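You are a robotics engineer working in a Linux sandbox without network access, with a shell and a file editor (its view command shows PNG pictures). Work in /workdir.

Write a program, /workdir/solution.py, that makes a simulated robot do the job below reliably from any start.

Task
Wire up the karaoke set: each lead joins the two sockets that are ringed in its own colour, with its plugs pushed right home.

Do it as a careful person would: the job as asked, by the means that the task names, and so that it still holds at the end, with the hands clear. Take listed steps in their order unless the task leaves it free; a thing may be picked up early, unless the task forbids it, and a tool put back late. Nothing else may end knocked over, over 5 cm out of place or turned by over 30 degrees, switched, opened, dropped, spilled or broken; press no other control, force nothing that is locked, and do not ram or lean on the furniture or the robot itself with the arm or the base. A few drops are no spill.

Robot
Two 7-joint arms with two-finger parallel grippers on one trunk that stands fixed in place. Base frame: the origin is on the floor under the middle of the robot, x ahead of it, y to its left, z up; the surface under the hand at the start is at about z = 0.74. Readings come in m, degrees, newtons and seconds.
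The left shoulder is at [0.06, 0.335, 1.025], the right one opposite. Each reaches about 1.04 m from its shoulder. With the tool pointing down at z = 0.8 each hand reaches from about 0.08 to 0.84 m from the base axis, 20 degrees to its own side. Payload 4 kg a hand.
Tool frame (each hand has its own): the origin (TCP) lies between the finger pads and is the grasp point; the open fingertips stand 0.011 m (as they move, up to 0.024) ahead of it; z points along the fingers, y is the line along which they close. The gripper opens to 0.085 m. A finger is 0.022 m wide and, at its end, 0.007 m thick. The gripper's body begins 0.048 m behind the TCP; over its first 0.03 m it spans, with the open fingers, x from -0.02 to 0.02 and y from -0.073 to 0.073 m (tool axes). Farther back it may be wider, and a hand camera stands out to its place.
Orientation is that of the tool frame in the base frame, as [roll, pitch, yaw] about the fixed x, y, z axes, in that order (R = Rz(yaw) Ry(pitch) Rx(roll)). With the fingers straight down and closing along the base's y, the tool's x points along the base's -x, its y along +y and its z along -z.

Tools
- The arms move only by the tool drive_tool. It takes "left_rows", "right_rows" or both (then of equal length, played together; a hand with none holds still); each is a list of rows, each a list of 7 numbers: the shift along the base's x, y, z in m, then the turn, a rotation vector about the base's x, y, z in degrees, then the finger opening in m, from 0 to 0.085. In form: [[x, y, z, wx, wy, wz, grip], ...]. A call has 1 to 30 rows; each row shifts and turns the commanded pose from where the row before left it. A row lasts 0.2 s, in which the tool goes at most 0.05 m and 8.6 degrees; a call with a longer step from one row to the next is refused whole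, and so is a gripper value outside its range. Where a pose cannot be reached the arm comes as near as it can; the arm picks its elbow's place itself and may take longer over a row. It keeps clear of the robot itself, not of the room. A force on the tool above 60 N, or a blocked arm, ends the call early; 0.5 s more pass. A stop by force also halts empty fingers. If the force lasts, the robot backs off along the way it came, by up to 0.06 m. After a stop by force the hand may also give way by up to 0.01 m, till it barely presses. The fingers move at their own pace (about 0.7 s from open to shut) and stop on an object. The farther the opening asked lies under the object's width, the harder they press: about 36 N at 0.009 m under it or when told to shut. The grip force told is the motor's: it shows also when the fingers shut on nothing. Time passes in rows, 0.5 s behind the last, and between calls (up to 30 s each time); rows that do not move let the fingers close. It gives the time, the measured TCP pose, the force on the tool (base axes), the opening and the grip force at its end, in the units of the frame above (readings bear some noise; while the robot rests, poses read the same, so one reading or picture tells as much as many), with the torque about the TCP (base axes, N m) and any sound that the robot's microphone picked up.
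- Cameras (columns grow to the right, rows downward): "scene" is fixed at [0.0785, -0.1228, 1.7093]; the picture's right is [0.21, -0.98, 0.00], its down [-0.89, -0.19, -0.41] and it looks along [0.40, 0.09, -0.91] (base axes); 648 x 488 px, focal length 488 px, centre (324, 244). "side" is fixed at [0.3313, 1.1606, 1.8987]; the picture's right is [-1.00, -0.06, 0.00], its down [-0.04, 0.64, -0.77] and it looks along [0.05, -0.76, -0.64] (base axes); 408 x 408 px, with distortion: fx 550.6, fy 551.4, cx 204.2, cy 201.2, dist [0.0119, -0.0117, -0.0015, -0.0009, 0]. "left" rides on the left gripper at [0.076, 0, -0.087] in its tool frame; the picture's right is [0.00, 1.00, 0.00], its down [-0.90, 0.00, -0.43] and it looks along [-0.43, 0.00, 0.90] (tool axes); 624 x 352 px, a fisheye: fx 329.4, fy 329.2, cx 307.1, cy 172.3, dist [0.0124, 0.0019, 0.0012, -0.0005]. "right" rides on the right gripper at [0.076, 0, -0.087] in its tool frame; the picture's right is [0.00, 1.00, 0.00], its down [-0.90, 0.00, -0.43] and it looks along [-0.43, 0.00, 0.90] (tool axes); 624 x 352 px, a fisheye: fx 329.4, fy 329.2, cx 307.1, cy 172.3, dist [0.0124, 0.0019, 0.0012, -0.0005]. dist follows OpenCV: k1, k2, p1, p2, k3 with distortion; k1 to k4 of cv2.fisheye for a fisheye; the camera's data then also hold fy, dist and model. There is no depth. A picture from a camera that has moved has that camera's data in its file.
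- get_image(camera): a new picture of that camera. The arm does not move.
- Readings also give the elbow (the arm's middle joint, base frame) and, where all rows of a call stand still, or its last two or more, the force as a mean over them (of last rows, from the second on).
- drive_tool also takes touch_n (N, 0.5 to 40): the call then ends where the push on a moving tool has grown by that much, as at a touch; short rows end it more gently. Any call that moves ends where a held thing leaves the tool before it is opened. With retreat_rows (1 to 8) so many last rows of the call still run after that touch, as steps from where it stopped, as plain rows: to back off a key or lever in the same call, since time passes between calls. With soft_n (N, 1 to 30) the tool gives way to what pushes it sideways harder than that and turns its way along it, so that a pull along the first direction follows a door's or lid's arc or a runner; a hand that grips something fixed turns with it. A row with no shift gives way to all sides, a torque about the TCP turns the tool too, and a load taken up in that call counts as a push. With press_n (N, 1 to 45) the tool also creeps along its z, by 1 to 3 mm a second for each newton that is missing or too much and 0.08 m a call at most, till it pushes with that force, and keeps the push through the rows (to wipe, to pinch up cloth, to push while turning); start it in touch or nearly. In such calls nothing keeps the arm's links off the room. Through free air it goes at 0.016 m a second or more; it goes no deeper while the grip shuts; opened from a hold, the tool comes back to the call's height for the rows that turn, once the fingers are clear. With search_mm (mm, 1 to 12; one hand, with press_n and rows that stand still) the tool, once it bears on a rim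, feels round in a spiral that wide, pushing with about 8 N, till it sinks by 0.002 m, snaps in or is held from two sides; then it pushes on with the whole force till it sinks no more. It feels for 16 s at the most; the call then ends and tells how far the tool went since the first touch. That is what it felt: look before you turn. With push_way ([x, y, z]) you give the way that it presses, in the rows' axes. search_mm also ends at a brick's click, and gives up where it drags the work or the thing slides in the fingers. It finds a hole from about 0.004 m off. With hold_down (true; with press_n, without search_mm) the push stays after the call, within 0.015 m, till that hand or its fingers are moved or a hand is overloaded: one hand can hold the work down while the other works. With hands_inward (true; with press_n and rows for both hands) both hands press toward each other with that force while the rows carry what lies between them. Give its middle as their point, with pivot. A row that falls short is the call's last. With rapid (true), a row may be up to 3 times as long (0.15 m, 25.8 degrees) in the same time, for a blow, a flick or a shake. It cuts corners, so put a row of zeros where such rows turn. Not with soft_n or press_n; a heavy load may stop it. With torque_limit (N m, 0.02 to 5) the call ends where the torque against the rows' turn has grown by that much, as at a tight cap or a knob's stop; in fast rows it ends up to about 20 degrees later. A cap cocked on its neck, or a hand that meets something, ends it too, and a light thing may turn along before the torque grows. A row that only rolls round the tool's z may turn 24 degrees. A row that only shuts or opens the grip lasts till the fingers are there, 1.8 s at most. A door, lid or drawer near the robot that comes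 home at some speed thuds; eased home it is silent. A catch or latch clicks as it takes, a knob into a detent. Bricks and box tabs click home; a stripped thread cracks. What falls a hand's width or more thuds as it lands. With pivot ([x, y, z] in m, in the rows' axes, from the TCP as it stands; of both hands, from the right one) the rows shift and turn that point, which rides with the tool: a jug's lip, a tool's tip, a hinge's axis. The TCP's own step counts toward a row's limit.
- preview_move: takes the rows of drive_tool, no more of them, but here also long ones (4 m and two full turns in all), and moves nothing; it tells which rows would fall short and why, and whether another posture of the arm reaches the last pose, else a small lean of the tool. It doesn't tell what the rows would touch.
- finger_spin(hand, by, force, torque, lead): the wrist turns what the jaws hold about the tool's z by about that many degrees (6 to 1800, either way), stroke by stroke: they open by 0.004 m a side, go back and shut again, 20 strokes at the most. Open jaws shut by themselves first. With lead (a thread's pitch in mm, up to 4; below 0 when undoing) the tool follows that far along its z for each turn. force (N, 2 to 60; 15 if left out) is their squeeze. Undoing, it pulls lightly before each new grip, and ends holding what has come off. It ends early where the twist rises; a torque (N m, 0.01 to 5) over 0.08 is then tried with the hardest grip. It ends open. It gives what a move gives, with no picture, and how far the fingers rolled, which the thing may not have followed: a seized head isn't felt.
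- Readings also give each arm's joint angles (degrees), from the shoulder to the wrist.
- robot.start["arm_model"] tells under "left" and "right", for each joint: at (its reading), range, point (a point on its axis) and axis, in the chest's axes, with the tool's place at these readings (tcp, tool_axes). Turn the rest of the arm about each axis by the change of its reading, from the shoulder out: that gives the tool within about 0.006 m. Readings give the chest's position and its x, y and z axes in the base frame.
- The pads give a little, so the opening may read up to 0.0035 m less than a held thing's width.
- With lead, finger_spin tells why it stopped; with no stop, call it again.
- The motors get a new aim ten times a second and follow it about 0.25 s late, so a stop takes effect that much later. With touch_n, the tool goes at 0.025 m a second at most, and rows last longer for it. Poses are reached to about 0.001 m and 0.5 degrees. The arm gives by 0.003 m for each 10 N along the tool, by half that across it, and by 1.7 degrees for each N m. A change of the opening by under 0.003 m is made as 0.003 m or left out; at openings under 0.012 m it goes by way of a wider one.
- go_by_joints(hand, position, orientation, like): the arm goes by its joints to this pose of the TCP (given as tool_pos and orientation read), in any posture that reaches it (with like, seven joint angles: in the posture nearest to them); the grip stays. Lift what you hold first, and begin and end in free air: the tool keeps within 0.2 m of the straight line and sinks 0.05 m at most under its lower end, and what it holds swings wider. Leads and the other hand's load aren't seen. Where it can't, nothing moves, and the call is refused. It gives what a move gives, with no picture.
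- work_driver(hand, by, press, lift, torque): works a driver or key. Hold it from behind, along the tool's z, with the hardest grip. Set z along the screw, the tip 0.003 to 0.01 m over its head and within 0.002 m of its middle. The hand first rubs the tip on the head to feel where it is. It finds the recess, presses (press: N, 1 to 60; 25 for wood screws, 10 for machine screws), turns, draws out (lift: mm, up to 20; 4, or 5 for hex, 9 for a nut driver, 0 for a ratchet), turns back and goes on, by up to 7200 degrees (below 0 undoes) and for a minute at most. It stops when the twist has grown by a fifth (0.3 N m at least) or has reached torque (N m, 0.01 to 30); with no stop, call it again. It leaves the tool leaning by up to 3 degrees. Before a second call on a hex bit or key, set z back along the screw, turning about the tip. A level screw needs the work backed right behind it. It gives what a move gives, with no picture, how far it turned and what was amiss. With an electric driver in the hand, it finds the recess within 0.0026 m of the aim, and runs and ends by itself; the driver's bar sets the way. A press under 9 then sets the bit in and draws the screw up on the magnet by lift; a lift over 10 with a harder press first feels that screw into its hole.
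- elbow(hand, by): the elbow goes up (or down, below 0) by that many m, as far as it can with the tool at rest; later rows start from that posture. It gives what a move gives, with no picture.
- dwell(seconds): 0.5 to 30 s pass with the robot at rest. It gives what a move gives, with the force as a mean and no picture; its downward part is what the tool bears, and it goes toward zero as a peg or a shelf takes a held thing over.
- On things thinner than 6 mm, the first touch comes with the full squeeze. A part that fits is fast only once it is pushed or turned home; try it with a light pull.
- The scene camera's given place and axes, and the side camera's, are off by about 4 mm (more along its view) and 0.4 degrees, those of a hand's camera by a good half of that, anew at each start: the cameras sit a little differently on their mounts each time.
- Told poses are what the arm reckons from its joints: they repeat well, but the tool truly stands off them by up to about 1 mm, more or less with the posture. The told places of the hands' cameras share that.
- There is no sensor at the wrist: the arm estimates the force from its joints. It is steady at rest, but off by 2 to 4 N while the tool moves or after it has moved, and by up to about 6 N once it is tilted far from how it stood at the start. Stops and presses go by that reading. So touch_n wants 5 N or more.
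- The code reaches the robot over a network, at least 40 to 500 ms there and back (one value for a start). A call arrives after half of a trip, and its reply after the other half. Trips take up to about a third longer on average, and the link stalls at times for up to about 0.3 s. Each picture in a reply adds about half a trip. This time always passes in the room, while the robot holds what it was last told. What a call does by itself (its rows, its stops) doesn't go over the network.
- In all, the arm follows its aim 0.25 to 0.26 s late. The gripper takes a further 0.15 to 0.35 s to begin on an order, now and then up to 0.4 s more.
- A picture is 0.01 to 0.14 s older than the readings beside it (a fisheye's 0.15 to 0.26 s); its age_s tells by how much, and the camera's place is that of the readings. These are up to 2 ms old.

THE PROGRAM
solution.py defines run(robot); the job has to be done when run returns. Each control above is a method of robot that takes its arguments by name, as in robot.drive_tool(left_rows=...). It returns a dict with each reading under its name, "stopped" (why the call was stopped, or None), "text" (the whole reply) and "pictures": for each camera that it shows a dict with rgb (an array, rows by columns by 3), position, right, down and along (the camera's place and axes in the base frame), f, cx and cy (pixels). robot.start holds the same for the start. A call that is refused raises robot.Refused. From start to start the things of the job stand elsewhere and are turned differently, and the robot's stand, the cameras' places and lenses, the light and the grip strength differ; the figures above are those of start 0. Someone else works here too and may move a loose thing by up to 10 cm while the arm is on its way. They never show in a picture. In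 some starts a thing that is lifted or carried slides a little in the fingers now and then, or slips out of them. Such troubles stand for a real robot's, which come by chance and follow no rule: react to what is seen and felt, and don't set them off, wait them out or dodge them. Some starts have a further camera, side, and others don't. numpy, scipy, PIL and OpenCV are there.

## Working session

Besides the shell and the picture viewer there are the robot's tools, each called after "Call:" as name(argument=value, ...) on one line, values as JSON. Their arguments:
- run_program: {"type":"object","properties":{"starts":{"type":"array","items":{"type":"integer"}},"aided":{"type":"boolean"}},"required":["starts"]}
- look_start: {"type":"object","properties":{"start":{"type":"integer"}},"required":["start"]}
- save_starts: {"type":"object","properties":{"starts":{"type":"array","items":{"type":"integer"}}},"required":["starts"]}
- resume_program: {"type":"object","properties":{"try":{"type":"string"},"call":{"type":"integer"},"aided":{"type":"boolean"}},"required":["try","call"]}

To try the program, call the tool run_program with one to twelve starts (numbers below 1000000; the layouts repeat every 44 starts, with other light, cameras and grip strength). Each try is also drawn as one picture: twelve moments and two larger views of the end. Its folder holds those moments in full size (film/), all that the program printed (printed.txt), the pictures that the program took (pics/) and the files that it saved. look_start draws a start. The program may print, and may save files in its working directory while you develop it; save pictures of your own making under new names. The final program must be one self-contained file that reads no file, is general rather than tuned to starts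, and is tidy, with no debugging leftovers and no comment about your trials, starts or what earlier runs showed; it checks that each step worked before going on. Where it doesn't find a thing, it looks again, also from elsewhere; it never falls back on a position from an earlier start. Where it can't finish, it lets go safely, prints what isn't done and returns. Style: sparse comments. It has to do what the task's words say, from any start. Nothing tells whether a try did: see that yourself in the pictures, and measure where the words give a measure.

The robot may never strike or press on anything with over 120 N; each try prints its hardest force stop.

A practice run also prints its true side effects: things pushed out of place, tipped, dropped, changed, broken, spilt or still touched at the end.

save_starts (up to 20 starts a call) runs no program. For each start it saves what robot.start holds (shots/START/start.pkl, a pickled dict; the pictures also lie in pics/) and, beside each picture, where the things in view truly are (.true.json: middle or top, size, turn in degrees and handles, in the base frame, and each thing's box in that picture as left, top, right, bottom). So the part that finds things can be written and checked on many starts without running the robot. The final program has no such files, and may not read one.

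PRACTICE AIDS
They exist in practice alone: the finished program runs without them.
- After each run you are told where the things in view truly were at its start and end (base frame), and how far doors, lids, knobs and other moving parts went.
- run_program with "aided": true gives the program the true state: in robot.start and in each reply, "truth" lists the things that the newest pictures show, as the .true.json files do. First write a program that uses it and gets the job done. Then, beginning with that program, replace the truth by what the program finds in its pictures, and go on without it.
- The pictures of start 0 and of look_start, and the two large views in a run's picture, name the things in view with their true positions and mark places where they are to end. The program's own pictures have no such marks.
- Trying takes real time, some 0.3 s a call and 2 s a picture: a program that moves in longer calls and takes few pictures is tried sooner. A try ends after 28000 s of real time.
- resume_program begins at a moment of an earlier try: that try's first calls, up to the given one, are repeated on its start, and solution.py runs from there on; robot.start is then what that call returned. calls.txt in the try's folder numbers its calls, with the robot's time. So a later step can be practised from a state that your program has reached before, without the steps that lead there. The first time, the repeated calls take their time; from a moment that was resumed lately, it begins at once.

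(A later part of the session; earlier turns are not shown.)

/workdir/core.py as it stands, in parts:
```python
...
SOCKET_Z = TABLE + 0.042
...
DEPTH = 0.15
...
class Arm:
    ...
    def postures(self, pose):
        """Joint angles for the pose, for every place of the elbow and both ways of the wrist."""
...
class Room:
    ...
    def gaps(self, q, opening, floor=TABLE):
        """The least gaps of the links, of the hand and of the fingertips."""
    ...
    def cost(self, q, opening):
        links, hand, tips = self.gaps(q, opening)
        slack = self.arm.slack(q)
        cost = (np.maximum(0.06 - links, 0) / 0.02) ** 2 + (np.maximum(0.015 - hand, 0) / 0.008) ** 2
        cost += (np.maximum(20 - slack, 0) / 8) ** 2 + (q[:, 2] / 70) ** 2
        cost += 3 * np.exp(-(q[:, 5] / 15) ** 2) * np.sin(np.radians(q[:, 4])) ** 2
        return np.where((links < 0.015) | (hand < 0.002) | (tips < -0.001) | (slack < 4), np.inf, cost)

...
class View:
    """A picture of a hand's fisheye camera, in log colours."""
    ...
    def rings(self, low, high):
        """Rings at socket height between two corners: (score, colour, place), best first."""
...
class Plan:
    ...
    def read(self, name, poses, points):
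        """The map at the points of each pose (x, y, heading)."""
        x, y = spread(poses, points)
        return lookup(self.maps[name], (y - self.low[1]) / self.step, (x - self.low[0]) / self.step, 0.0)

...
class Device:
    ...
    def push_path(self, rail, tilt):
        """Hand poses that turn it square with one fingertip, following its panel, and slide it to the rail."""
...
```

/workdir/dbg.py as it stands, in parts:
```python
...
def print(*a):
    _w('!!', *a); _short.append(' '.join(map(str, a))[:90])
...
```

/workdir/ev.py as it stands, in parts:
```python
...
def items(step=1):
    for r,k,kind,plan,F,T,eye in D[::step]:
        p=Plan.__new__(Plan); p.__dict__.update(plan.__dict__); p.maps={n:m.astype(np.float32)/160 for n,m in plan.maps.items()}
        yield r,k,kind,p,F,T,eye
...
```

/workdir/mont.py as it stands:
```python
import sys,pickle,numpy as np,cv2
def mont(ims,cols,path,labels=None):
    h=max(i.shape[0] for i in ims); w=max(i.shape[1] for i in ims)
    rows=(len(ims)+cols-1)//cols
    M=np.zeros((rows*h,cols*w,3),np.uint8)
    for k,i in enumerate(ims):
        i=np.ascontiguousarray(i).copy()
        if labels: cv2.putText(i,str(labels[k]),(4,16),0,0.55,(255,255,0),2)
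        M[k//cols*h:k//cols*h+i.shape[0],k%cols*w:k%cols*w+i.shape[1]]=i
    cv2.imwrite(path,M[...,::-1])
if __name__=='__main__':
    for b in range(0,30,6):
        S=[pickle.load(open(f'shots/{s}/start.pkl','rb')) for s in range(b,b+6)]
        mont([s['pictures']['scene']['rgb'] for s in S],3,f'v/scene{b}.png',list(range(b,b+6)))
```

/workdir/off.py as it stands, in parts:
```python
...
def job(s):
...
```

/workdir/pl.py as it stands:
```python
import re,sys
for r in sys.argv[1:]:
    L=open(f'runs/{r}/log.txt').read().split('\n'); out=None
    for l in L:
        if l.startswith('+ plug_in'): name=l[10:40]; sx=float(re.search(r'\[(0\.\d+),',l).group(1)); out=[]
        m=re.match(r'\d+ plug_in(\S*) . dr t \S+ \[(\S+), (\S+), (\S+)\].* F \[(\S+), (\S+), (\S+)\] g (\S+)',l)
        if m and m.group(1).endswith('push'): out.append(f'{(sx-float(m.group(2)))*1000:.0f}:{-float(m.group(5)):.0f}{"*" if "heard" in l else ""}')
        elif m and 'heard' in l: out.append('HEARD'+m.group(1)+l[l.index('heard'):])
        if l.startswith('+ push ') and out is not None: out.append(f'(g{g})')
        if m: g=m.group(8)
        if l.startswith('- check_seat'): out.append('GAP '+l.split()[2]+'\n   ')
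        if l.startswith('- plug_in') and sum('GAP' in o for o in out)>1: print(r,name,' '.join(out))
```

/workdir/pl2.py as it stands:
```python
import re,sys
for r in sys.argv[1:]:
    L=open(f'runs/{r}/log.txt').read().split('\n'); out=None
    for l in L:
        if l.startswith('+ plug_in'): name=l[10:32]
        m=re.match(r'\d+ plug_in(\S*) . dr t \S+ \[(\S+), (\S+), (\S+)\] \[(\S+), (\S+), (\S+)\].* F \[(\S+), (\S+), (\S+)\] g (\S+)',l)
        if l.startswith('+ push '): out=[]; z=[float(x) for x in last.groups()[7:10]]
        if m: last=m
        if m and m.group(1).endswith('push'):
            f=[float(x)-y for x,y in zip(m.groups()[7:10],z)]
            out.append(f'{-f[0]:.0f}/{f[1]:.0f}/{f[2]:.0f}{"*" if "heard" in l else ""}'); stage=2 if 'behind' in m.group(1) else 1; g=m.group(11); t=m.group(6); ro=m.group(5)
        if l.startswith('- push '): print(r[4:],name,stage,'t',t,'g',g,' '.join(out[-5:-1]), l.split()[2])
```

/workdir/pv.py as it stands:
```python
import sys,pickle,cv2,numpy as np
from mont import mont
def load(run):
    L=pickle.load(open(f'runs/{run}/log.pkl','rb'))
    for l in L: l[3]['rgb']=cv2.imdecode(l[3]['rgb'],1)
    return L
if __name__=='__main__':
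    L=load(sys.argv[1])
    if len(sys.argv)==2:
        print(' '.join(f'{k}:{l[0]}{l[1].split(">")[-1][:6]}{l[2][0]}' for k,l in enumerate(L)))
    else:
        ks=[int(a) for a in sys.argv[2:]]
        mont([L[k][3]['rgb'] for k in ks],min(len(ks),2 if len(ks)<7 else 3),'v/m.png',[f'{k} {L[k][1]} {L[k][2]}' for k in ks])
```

Call:
run_program(starts=[32,36], aided=true)

```text
start 32: the program ran to its end; ended at 1695 s after 928 calls; force stops 0; side effects: none; picture: runs/026_start32/film.png
truly, at the start (base frame, m): yellow lead middle [0.585, 0.27, 0.743]; yellow plug middle [0.514, 0.156, 0.746], turned -32.0 degrees; yellow plug middle [0.561, 0.127, 0.746], turned -32.0 degrees; white lead middle [0.404, 0.222, 0.743]; white plug middle [0.352, 0.092, 0.746], turned -10.0 degrees; white plug middle [0.406, 0.082, 0.746], turned -10.0 degrees; red lead middle [0.446, -0.242, 0.743]; red plug middle [0.343, -0.144, 0.746], turned 35.0 degrees; red plug middle [0.39, -0.115, 0.746], turned 36.0 degrees; blue lead middle [0.473, -0.142, 0.744]; blue plug middle [0.426, 0.001, 0.747], turned 10.0 degrees; blue plug middle [0.481, 0.009, 0.747], turned 7.0 degrees; powered speaker middle [0.685, -0.195, 0.865], turned -90.0 degrees; desk microphone middle [0.665, -0.381, 0.876], turned -126.0 degrees; small screen middle [0.685, 0.19, 0.853], turned -90.0 degrees; disc player middle [0.685, 0.0, 0.777], turned -90.0 degrees
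truly, at the end (base frame, m): yellow lead middle [0.471, 0.121, 0.758]; yellow plug middle [0.596, 0.16, 0.781], turned 89.0 degrees; yellow plug middle [0.597, 0.056, 0.782], turned 88.0 degrees; white lead middle [0.475, -0.069, 0.758]; white plug middle [0.597, 0.0, 0.782], turned 90.0 degrees; white plug middle [0.597, -0.143, 0.782], turned 88.0 degrees; red lead middle [0.507, -0.172, 0.758]; red plug middle [0.596, -0.056, 0.782], turned -87.0 degrees; red plug middle [0.596, -0.194, 0.782], turned -93.0 degrees; blue lead middle [0.535, -0.273, 0.774]; blue plug middle [0.603, -0.247, 0.782], turned 90.0 degrees; blue plug middle [0.617, -0.347, 0.782], turned -129.0 degrees; powered speaker middle [0.686, -0.195, 0.865], turned -90.0 degrees; small screen middle [0.686, 0.19, 0.853], turned -90.0 degrees
the left arm finds no free way | the left arm finds no free way | the left arm finds no free way | the left arm finds no free way | behind False | behind False | the plug missed the blue socket of the microphone | the blue socket of the microphone is not where it was | the blue socket of the microphone is not where it was | the blue socket of the microphone is not where it was | the blue socket of the microphone is not where it was | the blue socket of the microphone is not where it was | the blue socket of the microphone is not where it was | the blue socket of the microphone is not where it was | the blue socket of the microphone is not where it was | the blue socket of the microphone is n cpu 114

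start 36: the program ran to its end; ended at 711 s after 345 calls; force stops 0; side effects: none; picture: runs/026_start36/film.png
truly, at the start (base frame, m): yellow lead middle [0.434, 0.252, 0.744]; yellow plug middle [0.502, 0.118, 0.746], turned 28.0 degrees; yellow plug middle [0.526, 0.165, 0.746], turned 30.0 degrees; white lead middle [0.402, 0.129, 0.743]; white plug middle [0.342, 0.001, 0.746], turned -14.0 degrees; white plug middle [0.397, -0.011, 0.746], turned -13.0 degrees; red lead middle [0.328, -0.246, 0.743]; red plug middle [0.337, -0.106, 0.746], turned -15.0 degrees; red plug middle [0.391, -0.12, 0.746], turned -15.0 degrees; blue lead middle [0.525, -0.236, 0.743]; blue plug middle [0.468, -0.101, 0.747], turned 19.0 degrees; blue plug middle [0.52, -0.083, 0.747], turned 19.0 degrees; small screen middle [0.66, 0.202, 0.853], turned -86.0 degrees; powered speaker middle [0.649, -0.195, 0.865], turned -88.0 degrees; disc player middle [0.685, 0.0, 0.777], turned -90.0 degrees; desk microphone middle [0.675, -0.362, 0.876], turned -107.0 degrees
truly, at the end (base frame, m): yellow lead middle [0.462, 0.118, 0.759]; yellow plug middle [0.597, 0.055, 0.782], turned 90.0 degrees; yellow plug middle [0.597, 0.172, 0.782], turned 90.0 degrees; white lead middle [0.475, -0.069, 0.758]; white plug middle [0.597, 0.0, 0.781], turned 91.0 degrees; white plug middle [0.596, -0.143, 0.781], turned 90.0 degrees; red lead middle [0.485, -0.154, 0.76]; red plug middle [0.596, -0.056, 0.781], turned -88.0 degrees; red plug middle [0.597, -0.195, 0.781], turned -90.0 degrees; blue lead middle [0.483, -0.333, 0.76]; blue plug middle [0.607, -0.376, 0.782], turned -90.0 degrees; blue plug middle [0.607, -0.247, 0.782], turned -90.0 degrees;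 powered speaker middle [0.686, -0.195, 0.865], turned -90.0 degrees; small screen middle [0.686, 0.202, 0.853], turned -90.0 degrees; desk microphone middle [0.686, -0.376, 0.876], turned -90.0 degrees
the fingers came down on something | the right arm finds no free way | the right arm finds no free way cpu 53
```

```bash
cd /workdir; python pl.py 026_start32 | cut -c1-260 | head -24; python pl2.py 026_start32 | grep -A5 "blue@speaker" | head -8; grep -E "^(\+|-) (back_up|find_row|sight)" runs/026_start32/log.txt | head -12 | cut -c1-260
```

```text
026_start32 [left <blue@speaker [0.6135, - (g0.0148) 60:1 54:-1 50:0 46:3 42:5 40:4 39:7 38:10 36:12 33:13 31:14 31:18 31:21 30:26 30:30 30:5 GAP 0.0044
    (g0.0068) 62:5 62:8 62:12 62:15 62:20 62:23 62:26 62:28 62:32 61:34 59:36 58:38 59:4 GAP 0.0054
    (g0.0029) 64:8 64:10 64:14 64:16 64:20 63:22 63:26 63:26 64:3 GAP 0.0056
    (g0.0065) 63:1 64:6 63:9 63:14 63:15 63:20 63:23 63:28 63:29 62:32 61:35 61:1 GAP 0.0055
    (g0.0056) 63:3 63:8 63:11 63:15 63:17 63:22 63:24 63:27 62:31 62:34 60:37 58:35 59:5 GAP 0.0054
   
start32 [left <blue@speaker [0 1 t -51.0 g 0.0148 16/4/2 19/4/2 24/7/3 28/7/4 False
start32 [left <blue@speaker [0 2 t -51.9 g 0.0072 32/2/-6 34/2/-6 36/3/-8 38/3/-8 False
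start32 [left <blue@speaker [0 2 t -51.8 g 0.0029 16/0/-6 18/-0/-5 22/-0/-4 22/-2/-5 False
start32 [left <blue@speaker [0 2 t -51.8 g 0.0068 30/4/-8 32/4/-7 35/4/-8 38/4/-7 False
start32 [left <blue@speaker [0 2 t -52.0 g 0.0065 31/2/-5 34/1/-5 36/1/-6 35/-1/-7 False
+ find_row []
- find_row None [] cpu 2.7 ('[<screen [0.6141, 0.1908] h-0.5> <player [0.6129, 0.0001] h-0.9> <speaker [0.6121, -0.1931] h0.1> <microphone [0.6065, -0.3332] h-36.6>]', 'wall', np.float64(-0.482), 'edge', 0.15) 
+ back_up [<microphone [0.6065, -0.3332] h-36.6>]
+ sight [_ <microphone [0.6065, -0.3332] h-36.6> 0.0700]
- sight 1 [<microphone [0.6041, -0.3342] h-36.5>] cpu 0.1  
+ back_up [<microphone [0.6041, -0.3342] h-36.5>]
+ sight [_ <microphone [0.6041, -0.3342] h-36.5> 0.0700]
- sight 1 [<microphone [0.6044, -0.3342] h-36.4>] cpu 0.1  
+ back_up [<microphone [0.6044, -0.3342] h-36.4>]
+ sight [_ <microphone [0.6044, -0.3342] h-36.4> 0.0700]
- sight 1 [<microphone [0.6043, -0.334] h-36.3>] cpu 0.0  
+ back_up [<microphone [0.6043, -0.334] h-36.3>]
```

```bash
cd /workdir && n=$(grep -n "^+ plug_in \[left <blue@speaker" runs/026_start32/log.txt | head -1 | cut -d: -f1); tail -n +$n runs/026_start32/log.txt | grep PIC | head -6; python pv.py 026_start32 $(tail -n +$n runs/026_start32/log.txt | grep PIC | head -4 | awk '{print $4}'); cp v/m.png v/a.png; ls runs/025_start36/pics | grep png | tr '\n' ' '
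```

```text
682 plug_in PIC 135 left
703 plug_in>check_seat PIC 136 left
725 plug_in>check_seat PIC 137 left
743 plug_in>check_seat PIC 138 left
764 plug_in>check_seat PIC 139 left
786 plug_in>check_seat PIC 140 left
000_left.png 000_right.png 000_scene.png 000_side.png 003_left.png 006_right.png 015_right.png 028_right.png 035_left.png 046_left.png 052_right.png 063_right.png 067_left.png 068_right.png 072_right.png 077_right.png 082_right.png 102_right.png 125_right.png 148_right.png 168_right.png 190_right.png 194_left.png 195_right.png 197_left.png 211_left.png 212_right.png 216_right.png 221_right.png 225_right.png 245_right.png 250_left.png 251_right.png 256_left.png 261_left.png 265_left.png 280_left.png 282_left.png 283_right.png 285_right.png 293_left.png 294_right.png 298_right.png 304_right.png 308_right.png 324_right.png 327_left.png 328_right.png 330_left.png 335_left.png 340_left.png 355_left.png 358_left.png 359_right.png 364_left.png 369_left.png 373_left.png 389_left.png 392_left.png 393_right.png 395_left.png 401_left.png 405_left.png 420_left.png 423_left.png 424_right.png 428_right.png 433_right.png 437_right.png 453_right.png 457_left.png 461_right.png 
```

View /workdir/v/a.png

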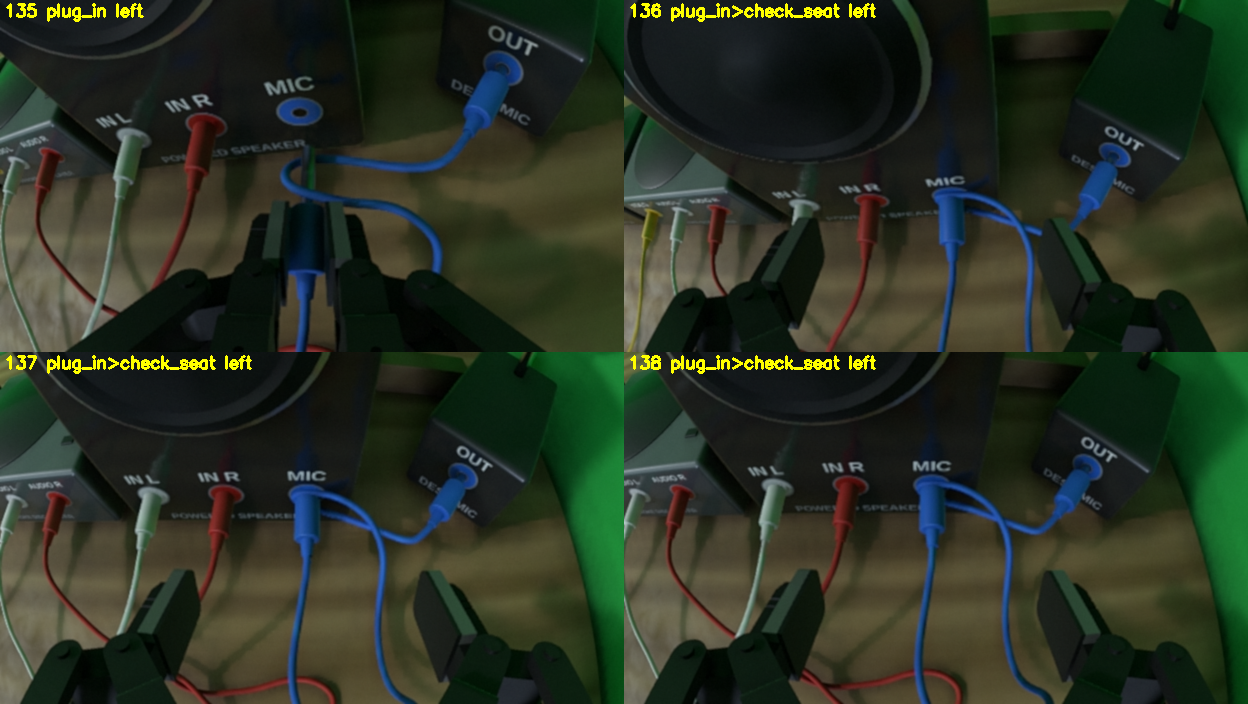

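```bash
cd /workdir && python - <<'E'
import cv2
from mont import mont
fs=['072_right','077_right','082_right','102_right','125_right','190_right']
mont([cv2.imread(f'runs/025_start36/pics/{f}.png')[:,:,::-1] for f in fs],2,'v/m.png',fs)
E
```

```text
(no output)
```

View /workdir/v/m.png

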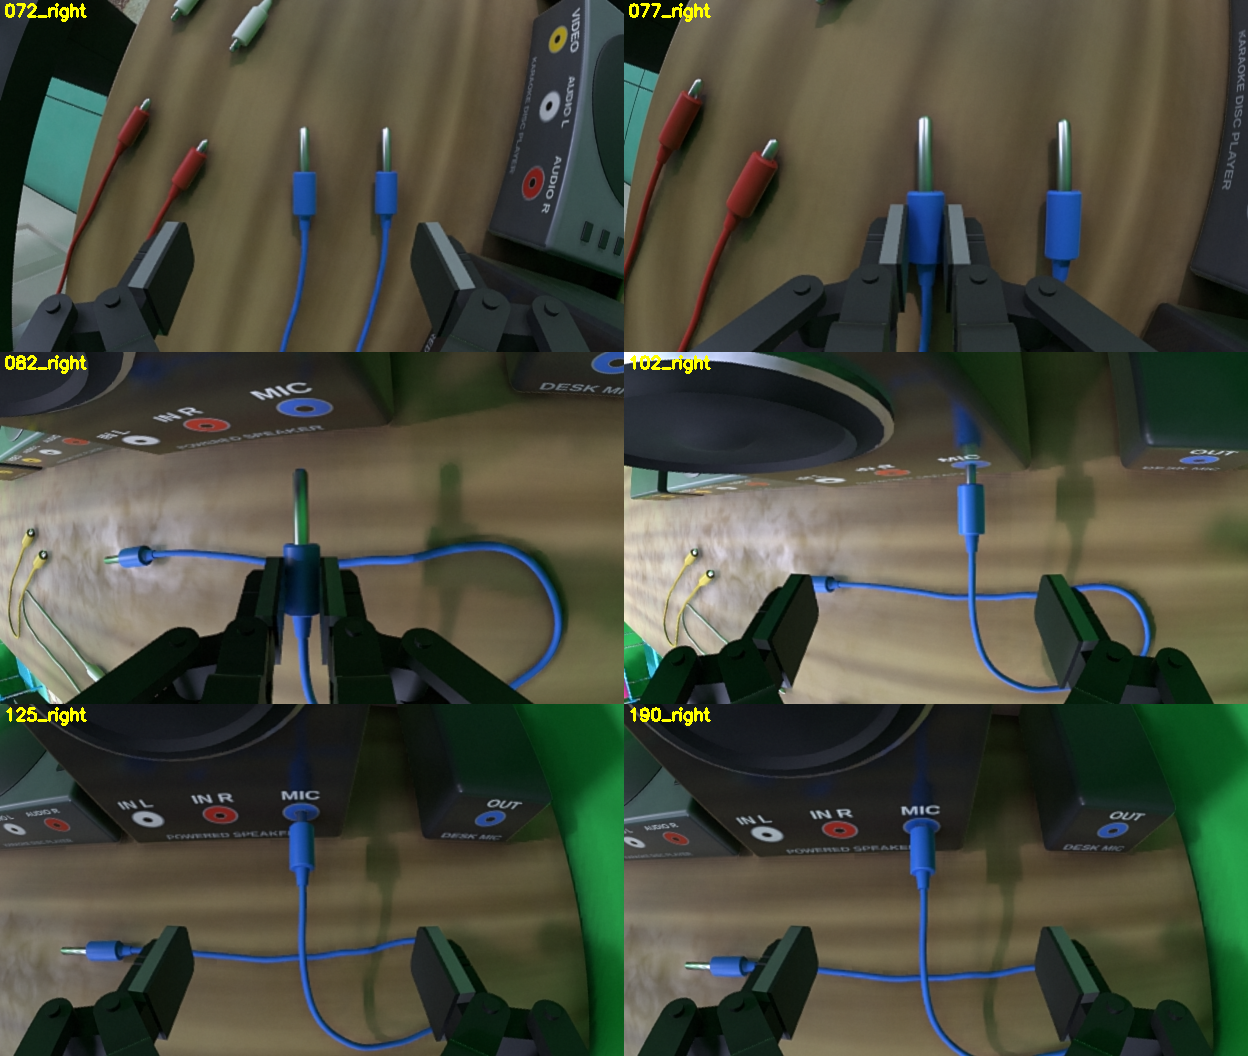

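```bash
cd /workdir && cat > rp.py <<'E'
from off import *
import cv2,json,sys,glob,os
def pic(path):
    d=json.load(open(path+'.json')); d['rgb']=cv2.imread(path+'.png')[:,:,::-1].copy(); return d
if __name__=='__main__':
    for f in sorted(glob.glob(f'runs/{sys.argv[1]}/pics/*t.png'))[:int(sys.argv[2])]:
        v=View(pic(f[:-4]),False)
        print(os.path.basename(f)[:-4],' '.join(f'{c[0]}({p[0]:.4f},{p[1]:.4f})' for s,c,p in sorted(v.rings((0.5,-0.45),(0.7,-0.1)),key=lambda r:-r[2][1]) if s>0.55))
E
python rp.py 025_start36 24
```

```text
000_left w(0.5708,-0.1501)
000_right w(0.5725,-0.1475) r(0.5735,-0.1995) b(0.5748,-0.2520) b(0.6024,-0.3441)
003_left w(0.5726,-0.1415) b(0.5754,-0.2446) b(0.6035,-0.3362)
006_right w(0.5721,-0.1411) r(0.5732,-0.1934) b(0.5746,-0.2457) b(0.6022,-0.3372)
015_right w(0.5722,-0.1424) r(0.5734,-0.1946) b(0.5746,-0.2466) b(0.6022,-0.3383)
028_right w(0.5952,-0.1407) r(0.5950,-0.1929) b(0.5950,-0.2450) b(0.6020,-0.3382)
035_left 
046_left 
052_right w(0.5950,-0.1390) r(0.5947,-0.1919) b(0.5948,-0.2441) b(0.6019,-0.3380)
063_right w(0.5947,-0.1387) r(0.5944,-0.1918) b(0.5944,-0.2438) b(0.6096,-0.3735)
067_left 
068_right w(0.5945,-0.1395)
072_right 
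077_right 
082_right w(0.5958,-0.1389) r(0.5956,-0.1923) b(0.5955,-0.2449)
102_right b(0.6100,-0.3749)
125_right w(0.6077,-0.1376) r(0.6085,-0.1899) b(0.6097,-0.3741)
148_right w(0.6074,-0.1382) r(0.6083,-0.1909) b(0.6098,-0.3740)
168_right w(0.6076,-0.1378) r(0.6085,-0.1903) b(0.6097,-0.3742)
190_right w(0.6073,-0.1381) r(0.6082,-0.1903) b(0.6095,-0.3741)
194_left 
195_right w(0.6072,-0.1372)
197_left w(0.6094,-0.1419)
211_left 
```

```bash
cd /workdir && grep -hE "^[0-9]+ back_up . dr" runs/026_start36/log.txt | cut -c1-200 | head -8; echo; for r in runs/02[134]_*; do awk '/^\+ back_up \[<speaker/{p=1; print FILENAME, $0} /^- back_up/{if(p)print; p=0} p&&/back_up . dr/&&/stopped|touch/{print "   ",$7,$14,$15,$16,$21,$22,$23,$24,$25,$26,$27,$28,$29,$30,$31,$32}' $r/log.txt; done | cut -c1-170 | head -50
```

```text
13 back_up r dr t 62.2 [0.5097, -0.1958, 0.8208] [-179.8, -44.9, 0.4] F [3.2, 3.1, 0.3] g 0.0452 0.0   
14 back_up r dr t 63.5 [0.5346, -0.1945, 0.7801] [179.8, -45.0, 1.0] F [2.9, 3.8, 0.7] g 0.0452 0.1   
15 back_up r dr t 65.3 [0.5555, -0.1917, 0.7819] [-179.8, -44.8, 0.2] F [-2.6, 2.7, 2.1] g 0.0456 1.0   
16 back_up r dr t 67.9 [0.5854, -0.1917, 0.7817] [-180.0, -44.6, -0.1] F [2.8, 3.2, 0.3] g 0.0452 0.0  stopped in row 9 (right hand): the force on the tool changed by as much as was asked; the command
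17 back_up r dr t 69.6 [0.545, -0.1919, 0.8321] [179.6, -45.0, 0.2] F [3.5, 2.7, -1.0] g 0.0452 0.2   
19 back_up r dr t 74.5 [0.5222, -0.1615, 0.8531] [179.5, -60.4, -19.4] F [2.8, 4.4, -1.3] g 0.0851 0.0   
29 back_up l dr t 100.1 [0.5524, 0.1961, 0.7731] [-179.8, -39.7, 2.1] F [-1.2, -2.2, 1.5] g 0.0851 0.0   
30 back_up l dr t 102.1 [0.5783, 0.2041, 0.7735] [-180.0, -39.8, 0.7] F [-3.2, -1.1, 0.2] g 0.0851 0.1   

runs/021_start11/log.txt + back_up [<speaker [0.6564, -0.1952] h3.4>]
- back_up None [<speaker [0.6601, -0.1986] h0.0>] cpu 0.4  
runs/021_start13/log.txt + back_up [<speaker [0.6051, -0.2487] h-0.2>]
    [0.5871, [-1.7, 0.8, -1.3] in row 4 (right hand): the force on the tool changed by
- back_up None [<speaker [0.6132, -0.2476] h0.0>] cpu 0.8  
runs/021_start4/log.txt + back_up [<speaker [0.5918, -0.2404] h-0.6>]
    [0.5872, [-7.3, 1.7, 3.0] in row 7 (right hand): the force on the tool changed by
- back_up None [<speaker [0.6119, -0.2424] h0.0>] cpu 0.8  
runs/021_start5/log.txt + back_up [<speaker [0.7088, -0.1938] h-1.3>]
    [0.6858, [-5.5, -2.7, 3.9] in row 4 (right hand): the force on the tool changed by
- back_up None [<speaker [0.7093, -0.1945] h0.0>] cpu 0.8  
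runs/021_start6/log.txt + back_up [<speaker [0.6082, -0.1937] h-0.0>]
    [0.5876, [0.4, 0.6, -0.1] in row 4 (right hand): the force on the tool changed by
- back_up None [<speaker [0.6096, -0.1946] h0.0>] cpu 0.7  
runs/023_start10/log.txt + back_up [<speaker [0.7075, -0.2459] h0.2>]
    [0.6864, [-5.5, 1.0, 3.8] in row 4 (right hand): the force on the tool changed by
- back_up None [<speaker [0.7087, -0.2462] h0.0>] cpu 0.8  
runs/023_start14/log.txt + back_up [<speaker [0.5887, -0.294] h-2.2>]
    [0.5885, [-1.4, 0.0, 1.0] in row 7 (right hand): the force on the tool changed by
- back_up None [<speaker [0.6117, -0.2997] h0.0>] cpu 0.7  
runs/023_start25/log.txt + back_up [<speaker [0.6552, -0.1918] h1.3>]
    [0.6362, [-4.7, -0.8, 4.4] in row 4 (right hand): the force on the tool changed by
- back_up None [<speaker [0.6639, -0.1962] h0.0>] cpu 0.7  
runs/023_start28/log.txt + back_up [<speaker [0.7053, -0.1914] h0.5>]
    [0.6855, [-5.3, 2.5, 5.9] in row 5 (right hand): the force on the tool changed by
- back_up None [<speaker [0.7059, -0.1926] h0.0>] cpu 0.8  
runs/023_start29/log.txt + back_up [<speaker [0.6414, -0.1926] h-0.1>]
    [0.6364, [-5.3, -0.2, 0.3] in row 7 (right hand): the force on the tool changed by
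- back_up None [<speaker [0.6597, -0.1923] h0.0>] cpu 0.8  
runs/023_start7/log.txt + back_up [<speaker [0.6616, -0.1981] h-3.2>]
    [0.6364, [-5.1, -0.4, 5.7] in row 4 (right hand): the force on the tool changed by
- back_up None [<speaker [0.6584, -0.1977] h0.0>] cpu 0.8  
runs/024_start63/log.txt + back_up [<speaker [0.6507, -0.2917] h-2.6>]
    [0.6367, [-0.4, 2.7, 1.1] in row 5 (right hand): the force on the tool changed by
- back_up None [<speaker [0.6597, -0.2954] h0.0>] cpu 1.0  
runs/024_start68/log.txt + back_up [<speaker [0.698, -0.2421] h-1.9>]
    [0.6849, [-5.2, 1.7, 1.7] in row 5 (right hand): the force on the tool changed by
- back_up None [<speaker [0.7116, -0.2459] h0.0>] cpu 0.9  
runs/024_start70/log.txt + back_up [<speaker [0.6486, -0.195] h-0.6>]
    [0.6358, [-0.7, 1.6, 3.1] in row 5 (right hand): the force on the tool changed by
- back_up None [<speaker [0.6609, -0.1893] h0.0>] cpu 0.9  
runs/024_start71/log.txt + back_up [<speaker [0.6627, -0.1959] h1.9>]
- back_up None [<speaker [0.6645, -0.1968] h0.0>] cpu 0.5  
```

```bash
cd /workdir && cat > t11.py <<'E'
from off import *
import pv
L=pv.load('026_start32')
j,P=job(3)
st=pickle.load(open('shots/3/start.pkl','rb'))
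D=j.devices
for d,(x,y,h) in zip(D,[(0.6141,0.1908,0),(0.6129,0,0),(0.6121,-0.1931,0),(0.6043,-0.334,-36.4)]): d.place=np.array([x,y,SOCKET_Z]); d.heading=h
j.face=0.6129; j.wall=-0.482; j.middle=0
rd=L[3][4]
for k,v in rd.items():
    if 'joint' in k or 'tool_pos' in k or 'orient' in k: j.read[k]=v
dev=D[3]
room,on=j.room('right'),j.room('right',dev)
for tilt in dev.push_tilts+(45,):
    poses=dev.push_path(j.face+DEPTH,tilt)
    print(tilt,[ (p[0].round(3).tolist()) for p in (poses[0],poses[1],poses[-2],poses[-1])])
    for k in (0,1,2,len(poses)//2,-2,-1):
        q=room.arm.postures(poses[k]); r=room if k==0 else on
        g=r.gaps(q,poses[k][2]); c=r.cost(q,poses[k][2])
        print('   ',k,len(q),'links',g[0].max().round(3),'hand',g[1].max().round(3),'tips',g[2].max().round(3),'cost',c.min().round(1))
E
python t11.py
```

```text
35 [[0.545, -0.3, 0.822], [0.565, -0.315, 0.782], [0.596, -0.421, 0.782], [0.596, -0.421, 0.782]]
    0 61 links 0.109 hand 0.039 tips 0.041 cost 0.1
    1 60 links 0.091 hand 0.027 tips 0.023 cost 0.1
    2 60 links 0.08 hand 0.016 tips 0.022 cost 0.1
    8 60 links 0.082 hand 0.041 tips 0.023 cost 0.0
    -2 62 links 0.001 hand -0.006 tips 0.023 cost inf
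    -1 62 links 0.001 hand -0.006 tips 0.023 cost inf
30 [[0.546, -0.3, 0.822], [0.566, -0.315, 0.782], [0.597, -0.421, 0.782], [0.597, -0.421, 0.782]]
    0 62 links 0.097 hand 0.031 tips 0.04 cost 0.2
    1 62 links 0.079 hand 0.024 tips 0.023 cost 0.2
    2 62 links 0.068 hand 0.013 tips 0.021 cost 0.3
    8 62 links 0.079 hand 0.039 tips 0.023 cost 0.0
    -2 62 links 0.001 hand -0.006 tips 0.023 cost inf
    -1 62 links 0.001 hand -0.006 tips 0.023 cost inf
40 [[0.544, -0.3, 0.822], [0.564, -0.314, 0.782], [0.595, -0.421, 0.782], [0.595, -0.421, 0.782]]
    0 60 links 0.122 hand 0.048 tips 0.041 cost 0.0
    1 60 links 0.103 hand 0.03 tips 0.023 cost 0.0
    2 60 links 0.091 hand 0.019 tips 0.022 cost 0.0
    8 60 links 0.084 hand 0.042 tips 0.023 cost 0.0
    -2 60 links 0.001 hand -0.006 tips 0.023 cost inf
    -1 60 links 0.001 hand -0.006 tips 0.023 cost inf
25 [[0.547, -0.301, 0.822], [0.567, -0.315, 0.782], [0.599, -0.421, 0.782], [0.599, -0.421, 0.782]]
    0 61 links 0.084 hand 0.025 tips 0.04 cost 0.1
    1 61 links 0.067 hand 0.02 tips 0.023 cost 0.5
    2 61 links 0.057 hand 0.01 tips 0.021 cost 1.1
    8 62 links 0.075 hand 0.037 tips 0.023 cost 0.6
    -2 61 links 0.001 hand -0.006 tips 0.023 cost inf
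    -1 61 links 0.001 hand -0.006 tips 0.023 cost inf
45 [[0.543, -0.299, 0.821], [0.563, -0.314, 0.781], [0.595, -0.421, 0.781], [0.595, -0.421, 0.781]]
    0 59 links 0.133 hand 0.05 tips 0.041 cost 0.0
    1 60 links 0.114 hand 0.033 tips 0.023 cost 0.0
    2 59 links 0.101 hand 0.022 tips 0.022 cost 0.0
    8 59 links 0.086 hand 0.043 tips 0.023 cost 0.0
    -2 59 links 0.001 hand -0.006 tips 0.023 cost inf
    -1 59 links 0.001 hand -0.006 tips 0.023 cost inf
```

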